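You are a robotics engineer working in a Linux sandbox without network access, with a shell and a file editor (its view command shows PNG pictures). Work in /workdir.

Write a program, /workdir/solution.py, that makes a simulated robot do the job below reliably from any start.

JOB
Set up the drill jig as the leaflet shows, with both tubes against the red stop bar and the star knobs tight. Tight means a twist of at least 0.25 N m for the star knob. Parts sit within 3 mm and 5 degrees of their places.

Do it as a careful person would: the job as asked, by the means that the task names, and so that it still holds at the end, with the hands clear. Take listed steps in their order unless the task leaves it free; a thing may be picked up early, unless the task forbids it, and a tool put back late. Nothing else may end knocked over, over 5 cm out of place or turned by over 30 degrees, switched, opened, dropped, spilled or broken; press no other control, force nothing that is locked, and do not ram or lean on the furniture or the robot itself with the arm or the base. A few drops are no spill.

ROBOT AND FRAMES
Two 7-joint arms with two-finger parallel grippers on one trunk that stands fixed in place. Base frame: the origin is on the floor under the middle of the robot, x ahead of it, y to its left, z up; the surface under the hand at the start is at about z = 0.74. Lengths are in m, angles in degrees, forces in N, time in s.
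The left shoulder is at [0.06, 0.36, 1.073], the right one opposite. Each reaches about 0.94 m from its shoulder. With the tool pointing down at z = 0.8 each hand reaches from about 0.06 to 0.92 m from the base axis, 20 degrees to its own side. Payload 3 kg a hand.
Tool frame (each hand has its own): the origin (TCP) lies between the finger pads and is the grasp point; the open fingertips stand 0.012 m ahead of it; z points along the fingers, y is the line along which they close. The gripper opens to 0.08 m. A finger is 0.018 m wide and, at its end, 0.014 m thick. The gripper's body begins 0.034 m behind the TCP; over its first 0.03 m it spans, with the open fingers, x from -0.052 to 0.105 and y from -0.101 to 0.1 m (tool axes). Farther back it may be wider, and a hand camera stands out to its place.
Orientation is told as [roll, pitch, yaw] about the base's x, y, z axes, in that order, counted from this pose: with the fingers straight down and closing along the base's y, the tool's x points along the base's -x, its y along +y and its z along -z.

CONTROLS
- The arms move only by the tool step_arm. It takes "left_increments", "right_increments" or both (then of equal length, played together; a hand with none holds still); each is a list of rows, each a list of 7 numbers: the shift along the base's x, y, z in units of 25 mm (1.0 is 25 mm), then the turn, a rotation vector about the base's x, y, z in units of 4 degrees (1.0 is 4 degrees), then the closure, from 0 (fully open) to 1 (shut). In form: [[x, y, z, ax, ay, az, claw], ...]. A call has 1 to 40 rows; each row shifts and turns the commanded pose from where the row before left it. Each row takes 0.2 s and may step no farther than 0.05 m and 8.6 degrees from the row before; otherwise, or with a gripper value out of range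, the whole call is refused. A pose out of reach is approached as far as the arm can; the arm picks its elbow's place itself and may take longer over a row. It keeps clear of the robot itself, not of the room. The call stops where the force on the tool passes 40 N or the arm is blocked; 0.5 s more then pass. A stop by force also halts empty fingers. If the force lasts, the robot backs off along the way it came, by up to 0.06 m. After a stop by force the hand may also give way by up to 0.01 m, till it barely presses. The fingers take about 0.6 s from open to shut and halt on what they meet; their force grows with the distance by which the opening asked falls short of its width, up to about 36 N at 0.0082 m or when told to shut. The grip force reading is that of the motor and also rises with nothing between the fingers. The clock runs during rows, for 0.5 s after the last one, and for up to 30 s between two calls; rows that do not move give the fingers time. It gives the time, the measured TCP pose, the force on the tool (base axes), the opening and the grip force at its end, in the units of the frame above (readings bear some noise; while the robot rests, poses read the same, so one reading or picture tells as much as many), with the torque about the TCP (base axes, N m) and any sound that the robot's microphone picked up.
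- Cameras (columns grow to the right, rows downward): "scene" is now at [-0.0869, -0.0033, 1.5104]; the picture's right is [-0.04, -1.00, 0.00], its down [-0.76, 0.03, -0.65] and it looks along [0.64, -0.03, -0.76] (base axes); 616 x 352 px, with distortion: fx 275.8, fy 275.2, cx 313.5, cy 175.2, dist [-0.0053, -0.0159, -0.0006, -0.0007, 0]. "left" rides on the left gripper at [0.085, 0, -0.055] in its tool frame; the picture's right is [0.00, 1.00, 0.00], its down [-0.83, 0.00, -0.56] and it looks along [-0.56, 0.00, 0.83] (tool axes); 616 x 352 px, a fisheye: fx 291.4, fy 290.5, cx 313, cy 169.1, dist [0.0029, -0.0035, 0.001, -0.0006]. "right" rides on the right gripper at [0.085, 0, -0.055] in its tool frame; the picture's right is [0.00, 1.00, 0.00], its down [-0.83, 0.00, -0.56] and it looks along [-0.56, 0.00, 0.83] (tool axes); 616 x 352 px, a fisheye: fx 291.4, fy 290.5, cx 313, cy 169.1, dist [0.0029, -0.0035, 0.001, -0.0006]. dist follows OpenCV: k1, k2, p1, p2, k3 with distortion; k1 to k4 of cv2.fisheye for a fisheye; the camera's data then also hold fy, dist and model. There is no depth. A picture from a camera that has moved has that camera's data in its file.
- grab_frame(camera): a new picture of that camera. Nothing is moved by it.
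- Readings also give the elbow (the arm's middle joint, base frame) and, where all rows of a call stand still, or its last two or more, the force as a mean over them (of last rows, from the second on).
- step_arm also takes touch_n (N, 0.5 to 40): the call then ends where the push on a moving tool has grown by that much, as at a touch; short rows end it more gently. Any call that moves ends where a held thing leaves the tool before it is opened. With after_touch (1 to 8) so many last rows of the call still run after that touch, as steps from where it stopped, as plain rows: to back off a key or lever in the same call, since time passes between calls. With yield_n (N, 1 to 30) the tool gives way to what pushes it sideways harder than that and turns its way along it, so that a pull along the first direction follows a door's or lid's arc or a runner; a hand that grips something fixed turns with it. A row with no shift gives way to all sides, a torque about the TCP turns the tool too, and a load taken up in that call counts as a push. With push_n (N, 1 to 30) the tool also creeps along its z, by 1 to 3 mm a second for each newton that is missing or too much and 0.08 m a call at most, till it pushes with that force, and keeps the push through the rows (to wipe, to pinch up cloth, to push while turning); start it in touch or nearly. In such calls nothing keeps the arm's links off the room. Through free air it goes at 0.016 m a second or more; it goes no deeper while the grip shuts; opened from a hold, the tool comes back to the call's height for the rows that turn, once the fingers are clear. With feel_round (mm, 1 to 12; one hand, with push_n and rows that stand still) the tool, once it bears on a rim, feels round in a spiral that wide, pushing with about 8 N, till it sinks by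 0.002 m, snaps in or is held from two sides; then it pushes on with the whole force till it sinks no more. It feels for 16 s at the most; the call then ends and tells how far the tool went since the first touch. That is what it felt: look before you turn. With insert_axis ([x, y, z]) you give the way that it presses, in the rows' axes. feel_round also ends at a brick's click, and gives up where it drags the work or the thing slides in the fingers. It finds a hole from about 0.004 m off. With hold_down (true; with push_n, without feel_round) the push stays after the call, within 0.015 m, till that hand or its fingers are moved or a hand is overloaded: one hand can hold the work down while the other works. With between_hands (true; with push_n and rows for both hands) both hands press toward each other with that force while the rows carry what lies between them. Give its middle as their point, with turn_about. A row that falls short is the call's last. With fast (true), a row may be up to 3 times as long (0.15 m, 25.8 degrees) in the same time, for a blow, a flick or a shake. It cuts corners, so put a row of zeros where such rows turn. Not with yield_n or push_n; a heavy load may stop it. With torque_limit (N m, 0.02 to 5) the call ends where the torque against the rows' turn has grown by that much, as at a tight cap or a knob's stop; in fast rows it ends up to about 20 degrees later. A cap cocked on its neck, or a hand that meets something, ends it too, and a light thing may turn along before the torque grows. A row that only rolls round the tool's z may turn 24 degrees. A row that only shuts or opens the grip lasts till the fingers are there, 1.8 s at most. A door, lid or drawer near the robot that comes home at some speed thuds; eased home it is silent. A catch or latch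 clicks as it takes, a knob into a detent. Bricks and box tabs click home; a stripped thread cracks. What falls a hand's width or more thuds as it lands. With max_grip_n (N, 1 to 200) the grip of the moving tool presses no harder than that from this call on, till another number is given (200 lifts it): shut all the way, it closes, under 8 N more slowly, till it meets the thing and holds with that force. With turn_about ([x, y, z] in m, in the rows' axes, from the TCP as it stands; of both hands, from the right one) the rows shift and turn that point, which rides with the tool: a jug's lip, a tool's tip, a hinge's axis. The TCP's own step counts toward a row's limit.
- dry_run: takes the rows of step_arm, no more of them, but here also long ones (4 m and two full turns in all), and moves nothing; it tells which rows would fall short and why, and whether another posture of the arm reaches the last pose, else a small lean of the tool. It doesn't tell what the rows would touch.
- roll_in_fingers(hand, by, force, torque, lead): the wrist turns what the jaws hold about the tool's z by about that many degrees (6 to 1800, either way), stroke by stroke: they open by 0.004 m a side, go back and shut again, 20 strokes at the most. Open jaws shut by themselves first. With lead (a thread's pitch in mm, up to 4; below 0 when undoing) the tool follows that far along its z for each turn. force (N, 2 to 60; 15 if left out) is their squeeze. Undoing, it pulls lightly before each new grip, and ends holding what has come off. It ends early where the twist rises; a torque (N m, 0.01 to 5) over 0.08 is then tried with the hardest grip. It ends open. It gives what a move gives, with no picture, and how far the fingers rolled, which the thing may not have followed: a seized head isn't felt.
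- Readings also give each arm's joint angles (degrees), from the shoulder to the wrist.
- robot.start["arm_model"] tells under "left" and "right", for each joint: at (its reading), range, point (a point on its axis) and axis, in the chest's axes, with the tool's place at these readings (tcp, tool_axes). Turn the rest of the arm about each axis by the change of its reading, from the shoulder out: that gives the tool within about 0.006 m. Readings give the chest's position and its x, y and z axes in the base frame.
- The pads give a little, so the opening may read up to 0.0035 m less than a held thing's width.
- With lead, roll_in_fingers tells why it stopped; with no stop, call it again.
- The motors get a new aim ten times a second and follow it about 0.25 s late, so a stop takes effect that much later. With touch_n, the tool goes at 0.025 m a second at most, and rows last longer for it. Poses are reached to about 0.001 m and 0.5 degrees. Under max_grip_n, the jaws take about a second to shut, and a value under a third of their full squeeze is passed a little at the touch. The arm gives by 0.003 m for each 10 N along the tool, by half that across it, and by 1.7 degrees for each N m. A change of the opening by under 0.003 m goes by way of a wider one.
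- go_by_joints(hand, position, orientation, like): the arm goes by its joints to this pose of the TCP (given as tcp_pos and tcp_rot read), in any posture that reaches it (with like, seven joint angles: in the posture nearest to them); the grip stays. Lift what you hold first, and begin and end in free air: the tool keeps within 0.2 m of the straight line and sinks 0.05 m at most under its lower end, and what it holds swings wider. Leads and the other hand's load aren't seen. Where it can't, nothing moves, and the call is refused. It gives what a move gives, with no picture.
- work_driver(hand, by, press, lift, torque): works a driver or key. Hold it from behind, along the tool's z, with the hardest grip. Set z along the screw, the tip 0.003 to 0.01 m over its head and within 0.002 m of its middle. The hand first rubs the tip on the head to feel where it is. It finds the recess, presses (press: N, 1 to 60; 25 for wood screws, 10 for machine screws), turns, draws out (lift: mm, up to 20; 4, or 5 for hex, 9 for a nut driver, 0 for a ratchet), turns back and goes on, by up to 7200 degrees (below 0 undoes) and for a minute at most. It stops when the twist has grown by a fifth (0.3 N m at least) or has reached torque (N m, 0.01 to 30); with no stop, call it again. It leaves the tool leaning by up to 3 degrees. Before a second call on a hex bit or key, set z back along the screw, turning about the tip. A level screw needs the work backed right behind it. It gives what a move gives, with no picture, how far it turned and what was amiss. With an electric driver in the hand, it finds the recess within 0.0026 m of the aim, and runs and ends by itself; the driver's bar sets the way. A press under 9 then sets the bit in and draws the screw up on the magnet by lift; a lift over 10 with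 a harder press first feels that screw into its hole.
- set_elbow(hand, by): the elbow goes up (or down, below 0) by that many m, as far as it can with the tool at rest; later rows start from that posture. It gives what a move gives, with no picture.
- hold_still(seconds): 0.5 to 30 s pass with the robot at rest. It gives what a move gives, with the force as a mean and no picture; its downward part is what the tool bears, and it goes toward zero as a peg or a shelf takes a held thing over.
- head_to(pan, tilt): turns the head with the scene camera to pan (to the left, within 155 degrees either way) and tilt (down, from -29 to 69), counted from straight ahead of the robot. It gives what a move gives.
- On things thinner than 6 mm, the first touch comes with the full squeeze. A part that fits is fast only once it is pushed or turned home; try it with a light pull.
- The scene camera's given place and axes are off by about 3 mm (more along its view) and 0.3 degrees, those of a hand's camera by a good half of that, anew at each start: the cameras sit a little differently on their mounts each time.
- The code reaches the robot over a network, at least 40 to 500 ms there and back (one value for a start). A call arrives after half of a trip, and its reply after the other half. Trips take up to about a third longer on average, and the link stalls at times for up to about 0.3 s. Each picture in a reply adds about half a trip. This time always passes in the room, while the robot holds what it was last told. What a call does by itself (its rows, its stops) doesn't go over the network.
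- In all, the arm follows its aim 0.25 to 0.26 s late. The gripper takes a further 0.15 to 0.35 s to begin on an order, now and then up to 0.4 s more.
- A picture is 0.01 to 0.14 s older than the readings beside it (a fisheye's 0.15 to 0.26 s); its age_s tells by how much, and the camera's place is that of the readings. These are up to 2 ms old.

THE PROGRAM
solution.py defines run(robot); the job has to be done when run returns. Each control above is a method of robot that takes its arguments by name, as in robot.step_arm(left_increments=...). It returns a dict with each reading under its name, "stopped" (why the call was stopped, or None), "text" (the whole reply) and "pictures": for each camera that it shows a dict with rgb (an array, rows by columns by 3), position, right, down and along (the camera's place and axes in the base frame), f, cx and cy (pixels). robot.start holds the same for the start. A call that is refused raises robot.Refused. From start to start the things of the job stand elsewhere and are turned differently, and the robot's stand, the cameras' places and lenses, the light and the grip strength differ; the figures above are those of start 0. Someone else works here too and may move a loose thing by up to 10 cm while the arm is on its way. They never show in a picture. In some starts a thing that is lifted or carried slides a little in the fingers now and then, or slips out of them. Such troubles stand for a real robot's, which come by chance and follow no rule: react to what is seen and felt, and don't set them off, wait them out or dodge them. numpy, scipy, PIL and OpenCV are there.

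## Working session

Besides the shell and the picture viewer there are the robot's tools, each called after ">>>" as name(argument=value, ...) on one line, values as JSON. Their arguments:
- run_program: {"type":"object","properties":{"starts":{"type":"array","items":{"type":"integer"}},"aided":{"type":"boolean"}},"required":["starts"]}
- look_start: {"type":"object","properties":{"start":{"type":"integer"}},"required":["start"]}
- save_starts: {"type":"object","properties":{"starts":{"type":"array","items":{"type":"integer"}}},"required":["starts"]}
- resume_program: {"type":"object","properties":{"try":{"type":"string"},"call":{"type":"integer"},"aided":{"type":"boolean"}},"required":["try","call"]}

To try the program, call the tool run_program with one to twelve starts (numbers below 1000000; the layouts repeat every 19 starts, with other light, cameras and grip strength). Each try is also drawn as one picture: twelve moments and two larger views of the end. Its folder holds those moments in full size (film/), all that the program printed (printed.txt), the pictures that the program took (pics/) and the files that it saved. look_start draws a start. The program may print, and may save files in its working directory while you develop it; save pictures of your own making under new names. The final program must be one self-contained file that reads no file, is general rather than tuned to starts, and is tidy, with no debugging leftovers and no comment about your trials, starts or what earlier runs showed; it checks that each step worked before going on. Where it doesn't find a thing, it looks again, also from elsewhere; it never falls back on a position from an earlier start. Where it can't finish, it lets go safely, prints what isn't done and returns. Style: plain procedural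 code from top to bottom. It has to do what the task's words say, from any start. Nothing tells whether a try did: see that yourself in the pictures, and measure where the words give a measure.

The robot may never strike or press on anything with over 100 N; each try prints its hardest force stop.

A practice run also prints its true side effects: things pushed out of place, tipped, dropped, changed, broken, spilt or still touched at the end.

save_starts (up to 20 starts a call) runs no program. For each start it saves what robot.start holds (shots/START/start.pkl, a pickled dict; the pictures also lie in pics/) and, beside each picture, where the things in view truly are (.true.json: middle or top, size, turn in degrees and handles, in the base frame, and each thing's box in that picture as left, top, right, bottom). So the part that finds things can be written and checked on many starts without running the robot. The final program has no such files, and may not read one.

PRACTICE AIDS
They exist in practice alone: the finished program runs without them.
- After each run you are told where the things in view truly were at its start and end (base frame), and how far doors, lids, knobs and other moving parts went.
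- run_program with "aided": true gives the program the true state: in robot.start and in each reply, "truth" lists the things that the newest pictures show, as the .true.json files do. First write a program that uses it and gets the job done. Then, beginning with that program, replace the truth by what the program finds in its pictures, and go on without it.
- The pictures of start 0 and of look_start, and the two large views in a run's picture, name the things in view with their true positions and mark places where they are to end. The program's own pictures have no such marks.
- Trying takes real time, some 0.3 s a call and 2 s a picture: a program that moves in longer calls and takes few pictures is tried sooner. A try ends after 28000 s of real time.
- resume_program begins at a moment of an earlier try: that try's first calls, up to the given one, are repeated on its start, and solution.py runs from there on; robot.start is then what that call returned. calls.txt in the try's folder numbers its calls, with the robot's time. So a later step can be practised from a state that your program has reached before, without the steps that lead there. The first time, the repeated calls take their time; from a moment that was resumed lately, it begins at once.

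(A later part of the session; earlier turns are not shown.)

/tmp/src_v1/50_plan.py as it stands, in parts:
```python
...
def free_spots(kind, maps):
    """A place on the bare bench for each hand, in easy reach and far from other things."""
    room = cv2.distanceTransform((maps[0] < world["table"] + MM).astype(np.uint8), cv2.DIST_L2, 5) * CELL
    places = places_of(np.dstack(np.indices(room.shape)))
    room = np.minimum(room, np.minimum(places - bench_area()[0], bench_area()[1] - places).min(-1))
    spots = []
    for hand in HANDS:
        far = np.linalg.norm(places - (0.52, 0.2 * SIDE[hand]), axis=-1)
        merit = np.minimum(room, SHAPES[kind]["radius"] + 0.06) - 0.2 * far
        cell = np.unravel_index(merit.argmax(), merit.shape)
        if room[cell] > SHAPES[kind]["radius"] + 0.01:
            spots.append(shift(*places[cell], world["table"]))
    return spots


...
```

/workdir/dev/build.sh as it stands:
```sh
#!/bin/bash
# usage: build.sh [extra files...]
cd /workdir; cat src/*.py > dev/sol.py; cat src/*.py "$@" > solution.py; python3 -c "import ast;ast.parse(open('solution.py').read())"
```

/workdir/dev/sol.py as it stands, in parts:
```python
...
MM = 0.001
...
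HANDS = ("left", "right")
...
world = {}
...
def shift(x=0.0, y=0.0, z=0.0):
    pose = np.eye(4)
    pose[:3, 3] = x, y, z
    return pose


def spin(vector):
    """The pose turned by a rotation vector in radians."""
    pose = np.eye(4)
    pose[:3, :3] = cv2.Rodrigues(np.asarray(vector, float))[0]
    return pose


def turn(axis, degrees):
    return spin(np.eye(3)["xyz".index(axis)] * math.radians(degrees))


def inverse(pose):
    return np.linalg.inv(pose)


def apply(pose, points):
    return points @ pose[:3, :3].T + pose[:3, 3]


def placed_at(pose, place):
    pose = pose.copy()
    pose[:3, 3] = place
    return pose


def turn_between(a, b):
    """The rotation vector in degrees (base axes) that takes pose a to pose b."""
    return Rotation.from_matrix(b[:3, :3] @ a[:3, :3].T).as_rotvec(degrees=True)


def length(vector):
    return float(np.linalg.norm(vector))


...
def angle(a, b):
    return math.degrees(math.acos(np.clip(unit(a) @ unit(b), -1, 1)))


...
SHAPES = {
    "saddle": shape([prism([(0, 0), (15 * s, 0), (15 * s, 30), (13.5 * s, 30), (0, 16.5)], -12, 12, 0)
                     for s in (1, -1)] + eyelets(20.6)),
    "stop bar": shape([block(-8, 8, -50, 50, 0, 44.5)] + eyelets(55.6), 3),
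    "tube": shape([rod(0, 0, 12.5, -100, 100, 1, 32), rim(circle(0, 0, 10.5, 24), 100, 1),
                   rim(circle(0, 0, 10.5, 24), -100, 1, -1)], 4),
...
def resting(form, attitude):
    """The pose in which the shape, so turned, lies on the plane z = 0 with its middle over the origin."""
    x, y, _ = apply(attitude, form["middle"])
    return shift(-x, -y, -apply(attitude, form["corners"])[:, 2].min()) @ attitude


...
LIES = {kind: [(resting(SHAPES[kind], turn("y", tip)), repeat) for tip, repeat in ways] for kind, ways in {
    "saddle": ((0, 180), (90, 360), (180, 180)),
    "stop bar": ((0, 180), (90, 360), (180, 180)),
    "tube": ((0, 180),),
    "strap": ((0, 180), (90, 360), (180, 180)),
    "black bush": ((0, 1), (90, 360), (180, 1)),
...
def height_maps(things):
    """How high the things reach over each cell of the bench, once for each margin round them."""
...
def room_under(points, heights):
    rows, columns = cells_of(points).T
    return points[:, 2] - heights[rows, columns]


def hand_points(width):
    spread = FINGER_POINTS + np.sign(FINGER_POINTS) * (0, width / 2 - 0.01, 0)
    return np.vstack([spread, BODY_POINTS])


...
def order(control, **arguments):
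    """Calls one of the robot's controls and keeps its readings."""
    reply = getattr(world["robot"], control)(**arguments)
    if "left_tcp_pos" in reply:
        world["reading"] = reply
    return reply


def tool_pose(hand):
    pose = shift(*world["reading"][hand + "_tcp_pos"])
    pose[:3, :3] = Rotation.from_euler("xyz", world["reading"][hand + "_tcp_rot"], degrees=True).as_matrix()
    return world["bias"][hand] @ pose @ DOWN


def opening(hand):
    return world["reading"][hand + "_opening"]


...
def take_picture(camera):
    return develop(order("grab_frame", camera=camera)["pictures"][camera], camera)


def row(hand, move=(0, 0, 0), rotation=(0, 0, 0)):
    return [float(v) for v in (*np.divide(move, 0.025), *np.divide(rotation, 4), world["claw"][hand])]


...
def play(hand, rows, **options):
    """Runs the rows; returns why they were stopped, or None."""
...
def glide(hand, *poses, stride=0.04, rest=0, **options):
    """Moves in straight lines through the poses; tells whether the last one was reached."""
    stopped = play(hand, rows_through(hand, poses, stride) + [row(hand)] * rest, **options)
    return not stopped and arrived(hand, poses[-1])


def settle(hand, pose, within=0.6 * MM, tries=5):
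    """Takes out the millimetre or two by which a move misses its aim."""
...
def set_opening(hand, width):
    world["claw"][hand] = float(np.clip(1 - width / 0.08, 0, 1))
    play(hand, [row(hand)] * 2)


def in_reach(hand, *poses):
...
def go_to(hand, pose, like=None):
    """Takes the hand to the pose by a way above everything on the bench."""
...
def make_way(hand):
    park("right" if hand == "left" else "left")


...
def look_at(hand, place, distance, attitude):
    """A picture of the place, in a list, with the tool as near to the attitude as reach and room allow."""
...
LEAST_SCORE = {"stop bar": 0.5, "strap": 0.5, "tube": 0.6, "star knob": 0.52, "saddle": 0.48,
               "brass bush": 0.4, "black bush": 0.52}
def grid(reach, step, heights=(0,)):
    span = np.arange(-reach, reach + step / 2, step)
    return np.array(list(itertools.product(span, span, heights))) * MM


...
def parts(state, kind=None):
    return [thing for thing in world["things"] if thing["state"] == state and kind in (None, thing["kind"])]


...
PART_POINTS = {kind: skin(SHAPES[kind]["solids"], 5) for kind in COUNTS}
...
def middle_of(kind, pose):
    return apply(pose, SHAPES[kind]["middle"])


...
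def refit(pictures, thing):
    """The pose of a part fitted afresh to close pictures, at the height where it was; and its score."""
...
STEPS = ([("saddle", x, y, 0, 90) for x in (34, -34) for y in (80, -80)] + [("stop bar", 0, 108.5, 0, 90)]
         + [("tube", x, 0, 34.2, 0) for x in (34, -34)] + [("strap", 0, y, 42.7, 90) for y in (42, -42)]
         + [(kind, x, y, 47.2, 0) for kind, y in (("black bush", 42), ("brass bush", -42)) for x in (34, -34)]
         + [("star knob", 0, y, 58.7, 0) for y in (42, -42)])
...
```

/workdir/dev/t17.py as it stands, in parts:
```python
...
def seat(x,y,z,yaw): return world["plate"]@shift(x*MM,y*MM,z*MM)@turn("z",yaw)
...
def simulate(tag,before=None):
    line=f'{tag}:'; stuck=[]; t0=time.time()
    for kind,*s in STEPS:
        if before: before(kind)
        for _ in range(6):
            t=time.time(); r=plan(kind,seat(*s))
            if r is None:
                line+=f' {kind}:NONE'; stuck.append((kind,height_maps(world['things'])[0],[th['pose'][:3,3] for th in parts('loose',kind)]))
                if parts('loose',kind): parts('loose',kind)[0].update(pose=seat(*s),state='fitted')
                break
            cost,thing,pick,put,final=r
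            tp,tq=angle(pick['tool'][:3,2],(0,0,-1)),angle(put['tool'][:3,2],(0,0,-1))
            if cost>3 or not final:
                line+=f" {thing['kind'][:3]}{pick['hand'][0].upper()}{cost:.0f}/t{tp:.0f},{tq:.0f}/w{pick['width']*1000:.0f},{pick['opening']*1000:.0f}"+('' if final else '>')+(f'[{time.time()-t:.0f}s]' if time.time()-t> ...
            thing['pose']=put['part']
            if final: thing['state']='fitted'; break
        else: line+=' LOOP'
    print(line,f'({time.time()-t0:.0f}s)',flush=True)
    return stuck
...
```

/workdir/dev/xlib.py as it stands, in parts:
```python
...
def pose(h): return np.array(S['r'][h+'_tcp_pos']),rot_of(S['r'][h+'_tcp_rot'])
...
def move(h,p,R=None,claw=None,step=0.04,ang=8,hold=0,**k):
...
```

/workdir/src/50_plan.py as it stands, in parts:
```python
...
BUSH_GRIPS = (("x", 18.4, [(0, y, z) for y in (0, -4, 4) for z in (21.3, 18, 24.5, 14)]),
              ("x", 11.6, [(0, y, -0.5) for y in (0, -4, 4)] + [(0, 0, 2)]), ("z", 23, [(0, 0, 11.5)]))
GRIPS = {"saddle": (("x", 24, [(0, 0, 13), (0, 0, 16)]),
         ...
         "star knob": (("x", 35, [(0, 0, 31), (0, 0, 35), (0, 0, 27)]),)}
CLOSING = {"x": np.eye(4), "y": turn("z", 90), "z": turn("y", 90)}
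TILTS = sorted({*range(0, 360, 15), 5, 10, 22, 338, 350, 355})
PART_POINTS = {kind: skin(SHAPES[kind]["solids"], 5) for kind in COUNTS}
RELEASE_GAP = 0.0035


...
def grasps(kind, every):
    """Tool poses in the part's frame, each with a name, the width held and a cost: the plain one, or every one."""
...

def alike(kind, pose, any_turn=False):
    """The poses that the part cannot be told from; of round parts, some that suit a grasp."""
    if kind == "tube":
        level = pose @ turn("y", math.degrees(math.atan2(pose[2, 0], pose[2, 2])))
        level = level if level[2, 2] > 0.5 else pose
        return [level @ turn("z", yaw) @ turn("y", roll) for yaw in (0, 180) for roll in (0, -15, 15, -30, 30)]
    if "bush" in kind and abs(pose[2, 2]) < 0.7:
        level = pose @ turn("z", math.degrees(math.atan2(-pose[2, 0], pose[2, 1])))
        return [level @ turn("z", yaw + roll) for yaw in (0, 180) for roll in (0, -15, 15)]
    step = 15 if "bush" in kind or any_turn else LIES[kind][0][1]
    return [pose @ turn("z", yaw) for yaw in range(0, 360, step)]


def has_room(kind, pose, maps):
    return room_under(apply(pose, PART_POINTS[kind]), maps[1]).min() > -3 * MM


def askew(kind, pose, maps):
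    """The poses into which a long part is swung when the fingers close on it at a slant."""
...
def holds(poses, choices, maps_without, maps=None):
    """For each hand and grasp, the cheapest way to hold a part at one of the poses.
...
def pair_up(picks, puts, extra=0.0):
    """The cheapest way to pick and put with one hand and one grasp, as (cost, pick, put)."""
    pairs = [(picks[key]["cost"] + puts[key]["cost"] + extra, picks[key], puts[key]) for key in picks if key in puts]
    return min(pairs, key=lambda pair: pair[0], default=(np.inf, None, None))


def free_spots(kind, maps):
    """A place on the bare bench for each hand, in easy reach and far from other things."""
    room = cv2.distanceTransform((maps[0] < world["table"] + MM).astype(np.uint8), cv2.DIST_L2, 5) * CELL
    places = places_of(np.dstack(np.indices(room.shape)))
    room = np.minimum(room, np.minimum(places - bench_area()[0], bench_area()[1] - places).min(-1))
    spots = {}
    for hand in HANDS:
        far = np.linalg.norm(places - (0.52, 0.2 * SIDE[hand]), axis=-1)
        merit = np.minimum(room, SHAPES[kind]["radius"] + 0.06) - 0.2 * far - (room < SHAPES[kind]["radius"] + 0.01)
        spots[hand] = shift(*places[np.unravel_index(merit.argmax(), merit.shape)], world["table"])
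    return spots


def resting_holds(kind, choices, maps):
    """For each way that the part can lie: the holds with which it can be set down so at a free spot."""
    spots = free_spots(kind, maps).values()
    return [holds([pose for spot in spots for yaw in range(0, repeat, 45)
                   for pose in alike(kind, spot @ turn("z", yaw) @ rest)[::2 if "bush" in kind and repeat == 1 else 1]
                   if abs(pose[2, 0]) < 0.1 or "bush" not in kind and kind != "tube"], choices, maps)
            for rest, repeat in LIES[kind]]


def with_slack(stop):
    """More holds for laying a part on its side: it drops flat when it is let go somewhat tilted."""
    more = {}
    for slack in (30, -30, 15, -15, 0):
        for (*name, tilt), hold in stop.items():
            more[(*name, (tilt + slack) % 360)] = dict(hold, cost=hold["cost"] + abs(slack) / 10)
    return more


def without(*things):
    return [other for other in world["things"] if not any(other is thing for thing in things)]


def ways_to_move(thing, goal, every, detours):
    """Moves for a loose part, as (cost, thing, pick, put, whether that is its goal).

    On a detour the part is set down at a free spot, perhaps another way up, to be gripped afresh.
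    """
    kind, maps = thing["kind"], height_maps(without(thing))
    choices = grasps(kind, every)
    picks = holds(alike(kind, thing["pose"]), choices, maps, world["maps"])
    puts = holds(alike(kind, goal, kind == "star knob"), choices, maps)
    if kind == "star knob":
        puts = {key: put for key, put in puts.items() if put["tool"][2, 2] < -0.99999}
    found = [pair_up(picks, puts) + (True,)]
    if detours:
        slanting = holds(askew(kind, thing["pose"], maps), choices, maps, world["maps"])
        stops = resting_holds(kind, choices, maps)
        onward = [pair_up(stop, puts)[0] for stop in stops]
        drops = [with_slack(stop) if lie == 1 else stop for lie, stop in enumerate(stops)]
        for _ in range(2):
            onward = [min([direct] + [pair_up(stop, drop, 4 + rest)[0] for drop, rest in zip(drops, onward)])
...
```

```bash
cd /workdir; python3 - <<'EOF'
s=open('src/50_plan.py').read()
s=s.replace('''("z", 23, [(0, 0, 11.5)]))''','''("z", 23, [(0, y, 11.5) for y in (0, -4, 4)]))''')
s=s.replace('''"z": turn("y", 90)}''','''"z": turn("y", 90) @ turn("x", 90)}''')
s=s.replace('''RELEASE_GAP = 0.0035
''','''ROUND = ("black bush", "brass bush", "star knob")
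RELEASE_GAP = 0.0035
''')
a=s.index('def alike('); b=s.index('def has_room(')
s=s[:a]+'''def alike(kind, pose):
    """The poses that the part cannot be told from; of round parts, some that suit a grasp."""
    if kind == "tube":
        level = pose @ turn("y", math.degrees(math.atan2(pose[2, 0], pose[2, 2])))
        level = level if level[2, 2] > 0.5 else pose
        return [level @ turn("z", yaw) @ turn("y", roll) for yaw in (0, 180) for roll in (0, -15, 15, -30, 30)]
    if kind in ROUND and abs(pose[2, 2]) < 0.9:
        level = pose @ turn("z", math.degrees(math.atan2(-pose[2, 0], pose[2, 1])))
        return [level @ turn("z", yaw + roll) for yaw in (0, 180) for roll in (0, -15, 15)]
    return [pose @ turn("z", yaw) for yaw in range(0, 360, 15 if kind in ROUND else 180)]


def lies_flat(kind, pose):
    """Whether the part lies in one of its usual ways, rather than leaning on something."""
    return kind == "tube" or any(angle(rest[2, :3], pose[2, :3] * (*np.sign(rest[2, :2] * pose[2, :2]), 1)) < 5
                                 or kind in ROUND and abs(rest[2, 2] - pose[2, 2]) < 0.05 for rest, _ in LIES[kind])


'''+s[b:]
a=s.index('def resting_holds(')
s=s[:a]+'''def resting_holds(kind, choices, maps):
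    """The ways to set a part down at a free spot: for each, which way up it lies and the holds there."""
    return [(lie, holds(alike(kind, spot @ turn("z", yaw) @ rest)[::3 if kind in ROUND else 1], choices, maps))
            for spot in free_spots(kind, maps) for lie, (rest, repeat) in enumerate(LIES[kind])
            for yaw in range(0, repeat, 60)]


def with_slack(stop):
    """More holds for laying a part on its side: it drops flat when it is let go somewhat tilted."""
    more = {}
    for slack in (30, -30, 15, -15, 0):
        for (*name, tilt), hold in stop.items():
            more[(*name, (tilt + slack) % 360)] = dict(hold, cost=hold["cost"] + abs(slack) / 10)
    return more


def without(thing):
    return [other for other in world["things"] if other is not thing]


def ways_to_move(thing, goal, every, detours):
    """Moves for a loose part, as (cost, thing, pick, put, whether that is its goal).

    On a detour the part is set down at a free spot, perhaps another way up, to be gripped afresh.
    """
    kind, maps = thing["kind"], height_maps(without(thing))
    choices = grasps(kind, every)
    picks = holds(alike(kind, thing["pose"]), choices, maps, world["maps"])
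    puts = holds(alike(kind, goal), choices, maps)
    if kind == "star knob":
        puts = {key: put for key, put in puts.items() if key[-1] == 0}
    found = [pair_up(picks, puts) + (True,)] if lies_flat(kind, thing["pose"]) else []
    if detours:
        slanting = holds(askew(kind, thing["pose"], maps), choices, maps, world["maps"])
        stops = resting_holds(kind, choices, maps)
        drops = [with_slack(stop) if lie == 1 else stop for lie, stop in stops]
        onward = [pair_up(stop, puts)[0] for _, stop in stops]
        for _ in range(2):
            onward = [min([direct] + [pair_up(stop, drop, 4 + rest)[0] for drop, rest in zip(drops, onward)])
                      for (_, stop), direct in zip(stops, onward)]
        for drop, rest in zip(drops, onward):
            found += [pair_up(picks, drop, 6 + rest) + (False,), pair_up(slanting, drop, 8 + rest) + (False,)]
    return [(cost, thing, pick, put, last) for cost, pick, put, last in found if np.isfinite(cost)]


def ways_to_grip(thing, others):
    """Every hold with which the part can be lifted from among the other things."""
    kind, maps = thing["kind"], height_maps(others)
    poses = alike(kind, thing["pose"]) + askew(kind, thing["pose"], maps)
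    return holds(poses, grasps(kind, True), maps, height_maps(others + [thing]))


def ways_aside(thing, extra=0.0):
    """Moves that take a loose part to a free spot."""
    picks = ways_to_grip(thing, without(thing))
    stops = resting_holds(thing["kind"], grasps(thing["kind"], True), world["maps"]) if picks else ()
    pairs = [pair_up(picks, stop, extra + 2 * lie) for lie, stop in stops]
    return [(cost, thing, pick, put, False) for cost, pick, put in pairs if pick]


def cheapest(moves):
    return min(moves, key=lambda move: move[0], default=None)


def plan(kind, goal):
    """The next move toward getting a part of this kind to the goal, or None."""
    world["maps"] = height_maps(world["things"])
    found = []
    for every, detours, good in ((False, False, 3), (True, False, 10), (True, True, np.inf)):
        for thing in parts("loose", kind):
            if not any(move[0] < min(good, 1.5 + 2 * every) for move in found):
                found += ways_to_move(thing, goal, every, detours)
        if any(move[0] < good for move in found):
            return cheapest(found)
    for thing, other in itertools.product(parts("loose", kind), parts("loose")):
        gap = length(other["pose"][:2, 3] - thing["pose"][:2, 3]) - SHAPES[other["kind"]]["radius"]
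        if other["kind"] != kind and gap < 0.11:
            found += ways_aside(other, 200 * gap)
    return cheapest(found)


'''
s=s.replace('''    spots = {}
    for hand in HANDS:
        far =''','''    spots = []
    for hand in HANDS:
        far =''').replace('''        spots[hand] = shift(*places[np.unravel_index(merit.argmax(), merit.shape)], world["table"])''','''        spots.append(shift(*places[np.unravel_index(merit.argmax(), merit.shape)], world["table"]))''')
open('src/50_plan.py','w').write(s)
EOF
dev/build.sh dev/trace.py; cd dev; python3 - <<'EOF'
s=open('t17.py').read()
s=s.replace('''    for kind,*s in STEPS:
        if before''','''    for th in parts('loose'):
        n=max(i for i,s in enumerate(STEPS) if s[0]==th['kind'])
        built=parts('fixed')+[dict(kind=s[0],pose=seat(*s[1:])) for s in STEPS[:n]]
        m=height_maps(built)
        if not holds(alike(th['kind'],th['pose']),grasps(th['kind'],False),m,height_maps(built+[th])) and not ways_to_grip(th,built):
            world['maps']=height_maps(world['things']); r=cheapest(ways_aside(th)); line+=f" EARLY {th['kind'][:3]} {bool(r)}"
            if r: th['pose']=r[3]['part']
    for kind,*s in STEPS:
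        if before''')
open('t17.py','w').write(s)
EOF
export OMP_NUM_THREADS=1; (python3 t17.py 0 1 2 3 4 5 6 7 8 9 > /tmp/a.txt 2>&1 & python3 t17.py 10 11 12 13 14 15 16 17 18 > /tmp/b.txt 2>&1; wait); cat /tmp/a.txt /tmp/b.txt
```

```text
Traceback (most recent call last):
  File "/workdir/dev/t17.py", line 41, in <module>
    load_layout(i); simulate(i)
                    ~~~~~~~~^^^
  File "/workdir/dev/t17.py", line 14, in simulate
    if not holds(alike(th['kind'],th['pose']),grasps(th['kind'],False),m,height_maps(built+[th])) and not ways_to_grip(th,built):
           ~~~~~^^^^^^^^^^^^^^^^^^^^^^^^^^^^^^^^^^^^^^^^^^^^^^^^^^^^^^^^^^^^^^^^^^^^^^^^^^^^^^^^^
  File "/workdir/dev/sol.py", line 1208, in holds
    angles, strain = postures(hand, tools[first])
                     ~~~~~~~~^^^^^^^^^^^^^^^^^^^^
  File "/workdir/dev/sol.py", line 687, in postures
    wrist_room = np.minimum(*[room_under(p, world["maps"][-1]) for p in (points[:, 4], (points[:, 4] + points[:, 3]) / 2)])
                                            ~~~~~^^^^^^^^
KeyError: 'maps'
Traceback (most recent call last):
  File "/workdir/dev/t17.py", line 41, in <module>
    load_layout(i); simulate(i)
                    ~~~~~~~~^^^
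  File "/workdir/dev/t17.py", line 14, in simulate
    if not holds(alike(th['kind'],th['pose']),grasps(th['kind'],False),m,height_maps(built+[th])) and not ways_to_grip(th,built):
           ~~~~~^^^^^^^^^^^^^^^^^^^^^^^^^^^^^^^^^^^^^^^^^^^^^^^^^^^^^^^^^^^^^^^^^^^^^^^^^^^^^^^^^
  File "/workdir/dev/sol.py", line 1208, in holds
    angles, strain = postures(hand, tools[first])
                     ~~~~~~~~^^^^^^^^^^^^^^^^^^^^
  File "/workdir/dev/sol.py", line 687, in postures
    wrist_room = np.minimum(*[room_under(p, world["maps"][-1]) for p in (points[:, 4], (points[:, 4] + points[:, 3]) / 2)])
                                            ~~~~~^^^^^^^^
KeyError: 'maps'
```

```bash
cd /workdir; python3 - <<'EOF'
s=open('src/50_plan.py').read()
a=s.index('def lies_flat('); b=s.index('def has_room(')
s=s[:a]+s[b:]
s=s.replace('''found = [pair_up(picks, puts) + (True,)] if lies_flat(kind, thing["pose"]) else []''','''found = [] if thing.get("leaning") else [pair_up(picks, puts) + (True,)]''')
open('src/50_plan.py','w').write(s)
s=open('dev/t17.py').read()
s=s.replace("t0=time.time()\n","t0=time.time(); world['maps']=height_maps(world['things'])\n",1)
open('dev/t17.py','w').write(s)
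EOF
dev/build.sh dev/trace.py; cd dev; export OMP_NUM_THREADS=1; (python3 t17.py 0 1 2 3 4 5 6 7 8 9 > /tmp/a.txt 2>&1 & python3 t17.py 10 11 12 13 14 15 16 17 18 > /tmp/b.txt 2>&1; wait); cat /tmp/a.txt /tmp/b.txt
```

```text
0: braR5/t0,0/w18,38>[11s] blaR10/t15,75/w18,38 (17s)
1: blaR4/t15,15/w18,38 (11s)
2: sadL4/t0,0/w30,50 blaR3/t22,22/w18,38 braR6/t45,45/w18,38 (22s)
3: sadL5/t5,5/w24,44 staR4/t0,0/w35,55 staR4/t0,0/w35,55 (7s)
4: sadL3/t0,0/w30,50 braR5/t30,60/w18,38 braR16/t0,0/w12,32>[6s] braR5/t45,45/w18,38 (14s)
5: (3s)
6: blaL16/t0,0/w18,27>[7s] blaL5/t45,45/w18,38 (15s)
7: (2s)
8: sadL5/t10,10/w24,44 tube:NONE strL9/t0,0/w26,80> staR3/t0,0/w35,55 (6s)
9: (2s)
10: strL4/t22,22/w26,46 (4s)
11: (4s)
12: strR8/t0,0/w26,56>[5s] strL11/t5,5/w26,80> blaR5/t45,45/w18,38 braR20/t30,45/w12,32>[8s] braR5/t30,60/w18,38 (24s)
13: sadL3/t0,0/w30,50 sadL4/t0,0/w30,50 strL5/t30,30/w26,46 staR-2/t0,0/w35,55>[8s] blaR20/t45,30/w12,42>[8s] blaR6/t15,75/w18,38 (26s)
14: braL6/t15,75/w18,38 (8s)
15: braL5/t45,45/w18,38 (7s)
16: strL7/t45,45/w26,46 (4s)
17: stoL12/t30,30/w16,58> (7s)
18: (2s)
```

```bash
cd /workdir/dev; export OMP_NUM_THREADS=1; (timeout 570 python3 t19.py a 0 25 > /tmp/a.txt 2>&1 & timeout 570 python3 t19.py b 25 50 > /tmp/b.txt 2>&1; wait); cat /tmp/a.txt /tmp/b.txt | grep -E "NONE|LOOP|Error|EARLY" | cut -c1-250; cat /tmp/a.txt /tmp/b.txt | wc -l
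```

```text
10: EARLY sto False stop bar:NONE braR13/t0,0/w18,38> braR5/t30,60/w18,38 (9s)
14: EARLY str False sadL4/t0,0/w30,50 sadL4/t22,22/w24,44 strap:NONE blaR3/t22,22/w18,38 (14s)
22: EARLY bla True tubR8/t15,30/w25,45 blaL7/t15,75/w18,38 (8s)
35: EARLY bla True strL10/t0,0/w26,68> strL12/t10,10/w26,46> blaR19/t25,10/w23,43>[11s] blaR6/t45,45/w18,38 blaR21/t45,30/w12,42>[6s] blaR6/t45,45/w18,38 braR5/t30,60/w18,38 (35s)
42: EARLY str True blaR3/t10,10/w18,38 (10s)
50
```

```bash
cd /workdir/runs; for s in 20 29; do grep -A7 "screw_on *$" 016_start$s/printed.txt | cut -c1-330 | sed "s/{'hand.*'force': 20}//"; done; grep -h "roll_in" 016_start20/calls.txt | head -3 | cut -c1-600
```

```text
  [425 683s] screw_on 
    [427 686s] step_arm {'touch_n': 4} P[0.9, 41.1, 102.4][0.1, 0.2, 164.7] F[3.1, -1.2, -1.9] T[-0.01, 0.0, 0.0] op36.1 g22 STOP stopped in row 4 (left hand): touch 
    [428 747s] roll_in_fingers  P[1.7, 40.7, 99.6][-0.6, 0.3, 124.8] F[0.0, -0.4, -0.2] T[0.0, 0.01, 0.01] op54.9 g0  {'fingers rolled': 940.0, 'strokes': 6}
    [429 810s] roll_in_fingers  P[1.0, 41.3, 97.5][-0.7, 0.6, 124.5] F[0.1, 0.6, 0.1] T[-0.03, 0.0, 0.0] op54.9 g0  {'fingers rolled': 900.0, 'strokes': 6}
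    [430 866s] roll_in_fingers  P[1.4, 40.8, 97.0][0.7, -0.0, -50.9] F[-0.5, 0.8, 0.0] T[0.0, -0.02, 0.0] op55.2 g0 STOP the twist at the wrist rose to the torque asked for {'fingers rolled': 455.0, 'strokes': 6}
  [430 866s] screw_on  -> True cpu0.1
  [434 870s] refit star knob fitted moved [-0.6  0.9  0. ] [  0.   -0.  -16.5] score 0.60 P[668.2, 143.7, 814.8][0.0, -0.0, 58.4]
[434 870s] do_step  -> True cpu0.5
--
  [452 900s] screw_on 
    [454 903s] step_arm {'touch_n': 4} P[-0.4, -42.2, 102.8][0.1, 0.1, -150.2] F[0.0, 0.1, 0.4] T[0.03, 0.0, -0.01] op35.9 g22 STOP stopped in row 4 (right hand): touch 
    [455 968s] roll_in_fingers  P[-0.4, -42.0, 99.6][-0.4, -0.2, -81.1] F[-0.1, 1.0, -0.3] T[0.01, 0.01, 0.0] op54.9 g0  {'fingers rolled': 1190.0, 'strokes': 7}
    [456 1029s] roll_in_fingers  P[-0.2, -42.1, 97.3][0.7, 0.2, -71.7] F[1.1, 0.6, 0.3] T[0.0, 0.03, 0.02] op54.9 g0  {'fingers rolled': 890.0, 'strokes': 6}
    [457 1064s] roll_in_fingers  P[-0.1, -41.7, 96.0][-0.5, -0.5, 57.4] F[0.1, -0.4, 0.6] T[-0.01, 0.0, -0.01] op55.1 g0 STOP the twist at the wrist rose to the torque asked for {'fingers rolled': 285.0, 'strokes': 4}
  [457 1064s] screw_on  -> True cpu0.1
  [461 1068s] refit star knob fitted moved [-0.7 -0.   0. ] [  0.    0.  -11.7] score 0.48 P[667.9, 58.8, 814.8][0.0, -0.0, 108.2]
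[461 1068s] do_step  -> True cpu0.5
  [435 673s] screw_on 
    [437 676s] step_arm {'touch_n': 4} P[0.1, 42.7, 101.2][0.5, 0.0, -44.6] F[0.9, 1.9, -1.0] T[-0.06, 0.02, -0.03] op36.2 g32 STOP stopped in row 4 (right hand): touch 
    [438 740s] roll_in_fingers  P[0.4, 42.4, 99.5][-0.3, 0.0, -95.6] F[0.0, 0.6, -0.4] T[0.01, -0.01, -0.02] op55.0 g0  {'fingers rolled': 950.0, 'strokes': 6}
    [439 805s] roll_in_fingers  P[0.3, 42.6, 95.6][1.0, 0.2, -85.7] F[-0.2, -0.2, 0.7] T[0.01, 0.02, -0.03] op55.3 g0  {'fingers rolled': 890.0, 'strokes': 6}
    [440 853s] roll_in_fingers  P[0.1, 42.6, 93.7][-0.9, 0.3, 94.7] F[0.4, -1.1, 0.4] T[0.03, -0.01, 0.0] op55.3 g0 STOP the twist at the wrist rose to the torque asked for {'fingers rolled': 388.0, 'strokes': 5}
  [440 853s] screw_on  -> True cpu0.1
  [444 857s] refit star knob fitted moved [0.6 0.4 0. ] [  0.   -0.  -10.8] score 0.48 P[570.9, 43.2, 814.6][0.0, -0.0, -145.9]
[444 857s] do_step  -> True cpu0.5
--
  [460 880s] screw_on 
    [464 885s] step_arm {'touch_n': 4} P[0.5, -41.1, 102.9][-0.1, 0.4, -60.0] F[1.3, 2.9, -2.6] T[0.0, 0.03, 0.01] op35.9 g33 STOP stopped in row 4 (right hand): touch 
    [465 950s] roll_in_fingers  P[0.6, -41.5, 99.4][-0.2, 0.3, -99.9] F[0.8, -0.7, 0.4] T[0.02, -0.02, -0.02] op55.5 g0  {'fingers rolled': 940.0, 'strokes': 6}
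    [466 1015s] roll_in_fingers  P[0.2, -41.8, 96.6][0.2, 0.0, -100.1] F[-0.5, 0.1, -0.4] T[-0.01, -0.03, -0.01] op55.2 g0  {'fingers rolled': 900.0, 'strokes': 6}
    [467 1074s] roll_in_fingers  P[0.1, -41.6, 94.2][-0.2, -0.6, 28.9] F[0.7, 0.2, -0.7] T[-0.02, -0.03, 0.0] op54.8 g0 STOP the twist at the wrist rose to the torque asked for {'fingers rolled': 414.0, 'strokes': 6}
  [467 1074s] screw_on  -> True cpu0.1
  [471 1078s] refit star knob fitted moved [-0.6 -0.4  0. ] [  0.    0.  -14.2] score 0.59 P[569.6, -41.6, 814.6][0.0, -0.0, -164.3]
[471 1078s] do_step  -> True cpu0.5
428 746.9 s roll_in_fingers
429 809.8 s roll_in_fingers
430 865.9 s roll_in_fingers
```

```bash
cd /workdir; cat > src/60_handle.py <<'EOF'
# ---------------------------------------------------------------------------- picking up and carrying

LOOK_FROM = {"tube": 0.24, "strap": 0.17, "stop bar": 0.17}


def travel(hand, pose, like, load=np.zeros((0, 3))):
    """Takes the hand and its load to the pose: low, and round the things on the way rather than over them."""
    make_way(hand)
    here, along = tool_pose(hand), np.linspace(0, 1, 25)
    points = np.vstack([load, hand_points(opening(hand))])
    yaw = 2 * math.degrees(math.atan2(*Rotation.from_matrix(pose[:3, :3] @ here[:3, :3].T).as_quat(True)[2:]))
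    lean = np.radians(turn_between(here, turn("z", -yaw) @ pose))
    ways = []
    for swing, bow in itertools.product((yaw, yaw - math.copysign(360, yaw)), grid(160, 80)):
        way = np.array([placed_at(turn("z", s * swing) @ spin(s * lean) @ here,
                                  (1 - s) * here[:3, 3] + s * pose[:3, 3] + 4 * s * (1 - s) * bow) for s in along])
        swept = np.array([apply(step, points) for step in way])
        under = swept[..., 2] - room_under(swept.reshape(-1, 3), world["maps"][-1]).reshape(len(way), -1)
        needed = way[:, 2, 3] + (np.maximum(under + 0.012, world["table"] + 0.045) - swept[..., 2]).max(1)
        needed = np.maximum.reduce([needed, np.r_[needed[0], needed[:-1]], np.r_[needed[1:], needed[-1]]])
        way[:, 2, 3] = np.minimum(np.maximum.accumulate(needed), np.maximum.accumulate(needed[::-1])[::-1])
        over_things = (under[1:, :len(load)] > world["table"] + MM).any(1)
        cost = np.linalg.norm(np.diff(way[:, :3, 3], axis=0), axis=1) @ (1 + 4 * over_things) + 3 * way[:, 2, 3].max()
        if abs(swing) < 330 and way[:, 2, 3].max() < world["table"] + 0.22:
            ways.append((cost + abs(swing) / 2000, swing, way))
    refusals = []
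    for _, swing, way in sorted(ways, key=lambda item: item[0]):
        if refusals.count(swing) < 4:
            if in_reach(hand, *way, pose):
                return glide(hand, *way, pose, rest=3)
            refusals.append(swing)
    return go_to(hand, pose, like)


def lower(hand, pose, force):
    """Goes straight to a pose until the force is felt; tells whether it got there without."""
    return glide(hand, pose, stride=4 * MM, touch_n=force)


def let_go(hand, width):
    set_opening(hand, width)
    glide(hand, shift(z=0.06) @ tool_pose(hand))


def note_failure(hold):
    world["failures"].append((hold["hand"], hold["tool"]))


def reach_down(hold):
    """Brings the empty fingers down into a hold; tells whether they got there without meeting anything."""
    hand, above = hold["hand"], shift(z=0.05) @ hold["tool"]
    world["claw"][hand] = 1 - hold["opening"] / 0.08
    if travel(hand, above, hold["angles"]):
        settle(hand, above)
        if lower(hand, hold["tool"], 5):
            settle(hand, hold["tool"])
            return True
        let_go(hand, hold["opening"])
    note_failure(hold)
    return False


def holding(hold):
    """Whether the fingers are as far apart as the part is wide."""
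    return -3.5 * MM < opening(hold["hand"]) - hold["width"] < 2.5 * MM


def grip(hold):
    """Shuts the fingers, a few times over if the part has yet to swing round between them."""
    hand = hold["hand"]
    for _ in range(4):
        world["claw"][hand] = 1.0
        start = 1 - opening(hand) / 0.08
        play(hand, [row(hand)[:6] + [float(claw)] for claw in np.arange(max(start, 0), 1 - hold["width"] / 0.08, 0.08)]
             + [row(hand)] * 2)
        if opening(hand) < hold["width"] + 2.5 * MM:
            break
        set_opening(hand, min(opening(hand) + 6 * MM, hold["opening"]))
    return holding(hold)


def pick_up(thing, pick):
    """Looks at the part from close by and grips it. Returns its pose in the tool frame, or None."""
    hand, kind = pick["hand"], thing["kind"]
    set_opening(hand, 0.08)
    pictures = look_at(hand, middle_of(kind, thing["pose"]), LOOK_FROM.get(kind, 0.15), pick["tool"])
    if not pictures:
        note_failure(pick)
        return None
    pose, score = refit(pictures, thing)
    if score > LEAST_SCORE[kind]:
        pick = dict(pick, tool=pose @ inverse(thing["pose"]) @ pick["tool"])
        thing["pose"] = pose
        if not reach_down(pick):
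            return None
        miss = apply(inverse(tool_pose(hand)), pick["tool"][:3, 3])
        if grip(pick):
            return shift(miss[0], 0, miss[2]) @ inverse(pick["grasp"])
        let_go(hand, pick["opening"])
        note_failure(pick)
    world["misses"].append((kind, middle_of(kind, thing["pose"])))
    return None


def carry(kind, held, put, height):
    """Takes the held part to that height over where it is to go; tells whether it is then still held."""
    pose = shift(z=height) @ put["part"] @ inverse(held)
    if travel(put["hand"], pose, put["angles"], apply(held, PART_POINTS[kind])):
        return holding(put)
    if holding(put):
        note_failure(put)
    return False


# ---------------------------------------------------------------------------- putting in place

# How far a part sinks from where it meets its pins, stud or hole.
ENTRY = {"saddle": 0.011, "stop bar": 0.011, "tube": 0.009, "strap": 0.0273, "black bush": 0.0115,
         "brass bush": 0.0115, "star knob": 0.0113}


def come_down(hand, tool, height, depth, force):
    """Lines the tool up at a height over the pose and lowers it till it touches; returns how high it then is."""
    above = shift(z=height) @ tool
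    glide(hand, above, stride=0.01, rest=2)
    settle(hand, above)
    lower(hand, shift(z=-depth) @ tool, force)
    return tool_pose(hand)[2, 3] - tool[2, 3]


def press_home(put, tool, entry):
    """Lowers the held part into its seat, where the tool has that pose; tells whether it got there."""
    hand = put["hand"]
    for feel in ({}, {"feel_round": 4}):
        if come_down(hand, tool, entry + 3 * MM, 3 * MM, 6) > 1.5 * MM and holding(put):
            play(hand, [row(hand)] * 8, push_n=15, insert_axis=[0, 0, -1], **feel)
        if not holding(put) or tool_pose(hand)[2, 3] - tool[2, 3] < 3 * MM:
            return holding(put)
    return False


def screw_on(hand, tool):
    """Sets the held knob on its stud and turns it until it is tight; tells whether it is."""
    come_down(hand, tool, ENTRY["star knob"] + 4 * MM, -3 * MM, 4)
    for _ in range(6):
        stopped = order("roll_in_fingers", hand=hand, by=1800, lead=THREAD_PITCH, torque=0.45, force=20)["stopped"] or ""
        twist = re.search(r"about ([\d.]+) N m", stopped)
        if "rose to the torque" in stopped or twist and float(twist[1]) > 0.3:
            return True
        if stopped and not twist:
            break
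    return False


def set_down(thing, held, put):
    """Stands the held part on the bench."""
    if carry(thing["kind"], held, put, 0.025) or opening(put["hand"]) > 3 * MM:
        lower(put["hand"], placed_at(tool_pose(put["hand"]), (*tool_pose(put["hand"])[:2, 3], put["tool"][2, 3] - 0.008)), 4)


def put_aside(thing, held, pick):
    """Sets the held part down at a free spot, or else where it came from, to be picked up afresh."""
    choice = [(pick["name"], pick["grasp"], pick["width"], 0)]
    puts = [dict(put, cost=put["cost"] + 2 * lie) for lie, stop in resting_holds(thing["kind"], choice, world["maps"])
            for put in stop.values() if put["hand"] == pick["hand"]]
    set_down(thing, held, min(puts, key=lambda put: put["cost"], default=pick))


def put_in_place(kind, held, put):
    """Takes the held part to its seat; tells whether it was felt to go home."""
    hand, tool = put["hand"], put["part"] @ inverse(held)
    if not carry(kind, held, put, ENTRY[kind] + 0.02):
        return False
    if kind == "star knob":
        return screw_on(hand, tool)
    if kind == "tube":
        return come_down(hand, shift(*world["plate"][:3, 1] * -5 * MM) @ tool, 0.012, 3 * MM, 3) < 6 * MM
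    return press_home(put, tool, ENTRY[kind])


def move_part(thing, pick, put, to_goal):
    """Moves a loose part as planned; tells whether it was then seen where it was put."""
    hand, kind = pick["hand"], thing["kind"]
    held = pick_up(thing, pick)
    if held is None:
        return False
    world["maps"] = height_maps(without(thing))
    home = to_goal and put_in_place(kind, held, put)
    if not to_goal:
        set_down(thing, held, put)
    elif not home and 3 * MM < opening(hand) < pick["width"] + 0.01:
        put_aside(thing, held, pick)
    thing.pop("leaning", None)
    thing["pose"] = put["part"] if home else tool_pose(hand) @ held
    still_held = opening(hand) > 3 * MM
    let_go(hand, max(opening(hand), pick["width"]) + 2 * RELEASE_GAP)
    world["maps"] = height_maps(world["things"])
    set_opening(hand, 0.08)
    if home:
        return take_as_fitted(thing, [take_picture(hand)], put["part"])
    if not still_held:
        return False
    thing["pose"] = shift(*middle_of(kind, thing["pose"])[:2], world["table"]) @ resting(SHAPES[kind], placed_at(thing["pose"], (0, 0, 0)))
    thing["pose"], score = refit([take_picture(hand)], thing)
    return score > LEAST_SCORE[kind]


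EOF
```

```text
(no output)
```

```bash
cd /workdir/runs; grep -h -B4 -A6 "left the tool" 016_start30/printed.txt | cut -c1-260; grep -h "too hard" 016_start*/printed.txt | cut -c100-400 | head -2
```

```text
  [128 238s] pick_up  -> P[-0.5, 0.0, 17.5][-180.0, 0.0, -90.0] cpu0.1
  [129 238s] in hand saddle moved [ 0.6  0.2 -0.2] [-0.   1.9  0.1] score 0.10 P[-16.6, 187.9, 1.4][-0.1, 0.1, -163.4] F[-0.5, 0.1, -0.3] T[0.03, -0.03, 0.01] op24.2 g40
  [129 238s]    TRUE in hand [ 0.   0.6 -0. ] tilt 0 yaw 106.0
  [129 238s] carry 
    [131 244s] step_arm {} P[22.5, -26.3, 101.4][-0.1, 0.1, -33.5] F[-0.2, -1.2, 0.3] T[0.07, -0.03, -0.03] op0.0 g31 STOP stopped in row 24 (left hand): the held thing left the tool 
  [131 244s] carry  -> False cpu0.0
  [132 244s] find_again 
    [141 258s] take_stock 
    [278 495s] take_stock  -> None cpu55.8
    [278 495s]     plate:fixedP[620.6, 48.8, 756.2][-0.0, -0.0, -0.1]
    [278 495s]     leaflet:fixedP[840.5, -8.8, 740.0][-0.0, 0.0, -3.8]
20} P[0.0, 43.8, 95.7][-0.2, 0.1, 142.5] F[0.3, 0.8, 0.3] T[0.0, -0.02, 0.03] op55.5 g0 STOP it turns too hard, or the strokes slip, at about 0.39 N m {'fingers rolled': 140.0, 'strokes': 3}
 20} P[0.6, 41.7, 93.3][0.3, 0.5, 37.6] F[-1.2, 0.4, -0.7] T[-0.01, -0.05, 0.02] op55.9 g0 STOP it turns too hard, or the strokes slip, at about 0.43 N m {'stops so far': '1, the hardest at 40 N', 'fingers rolled': 415.0, 'strokes': 5}
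```

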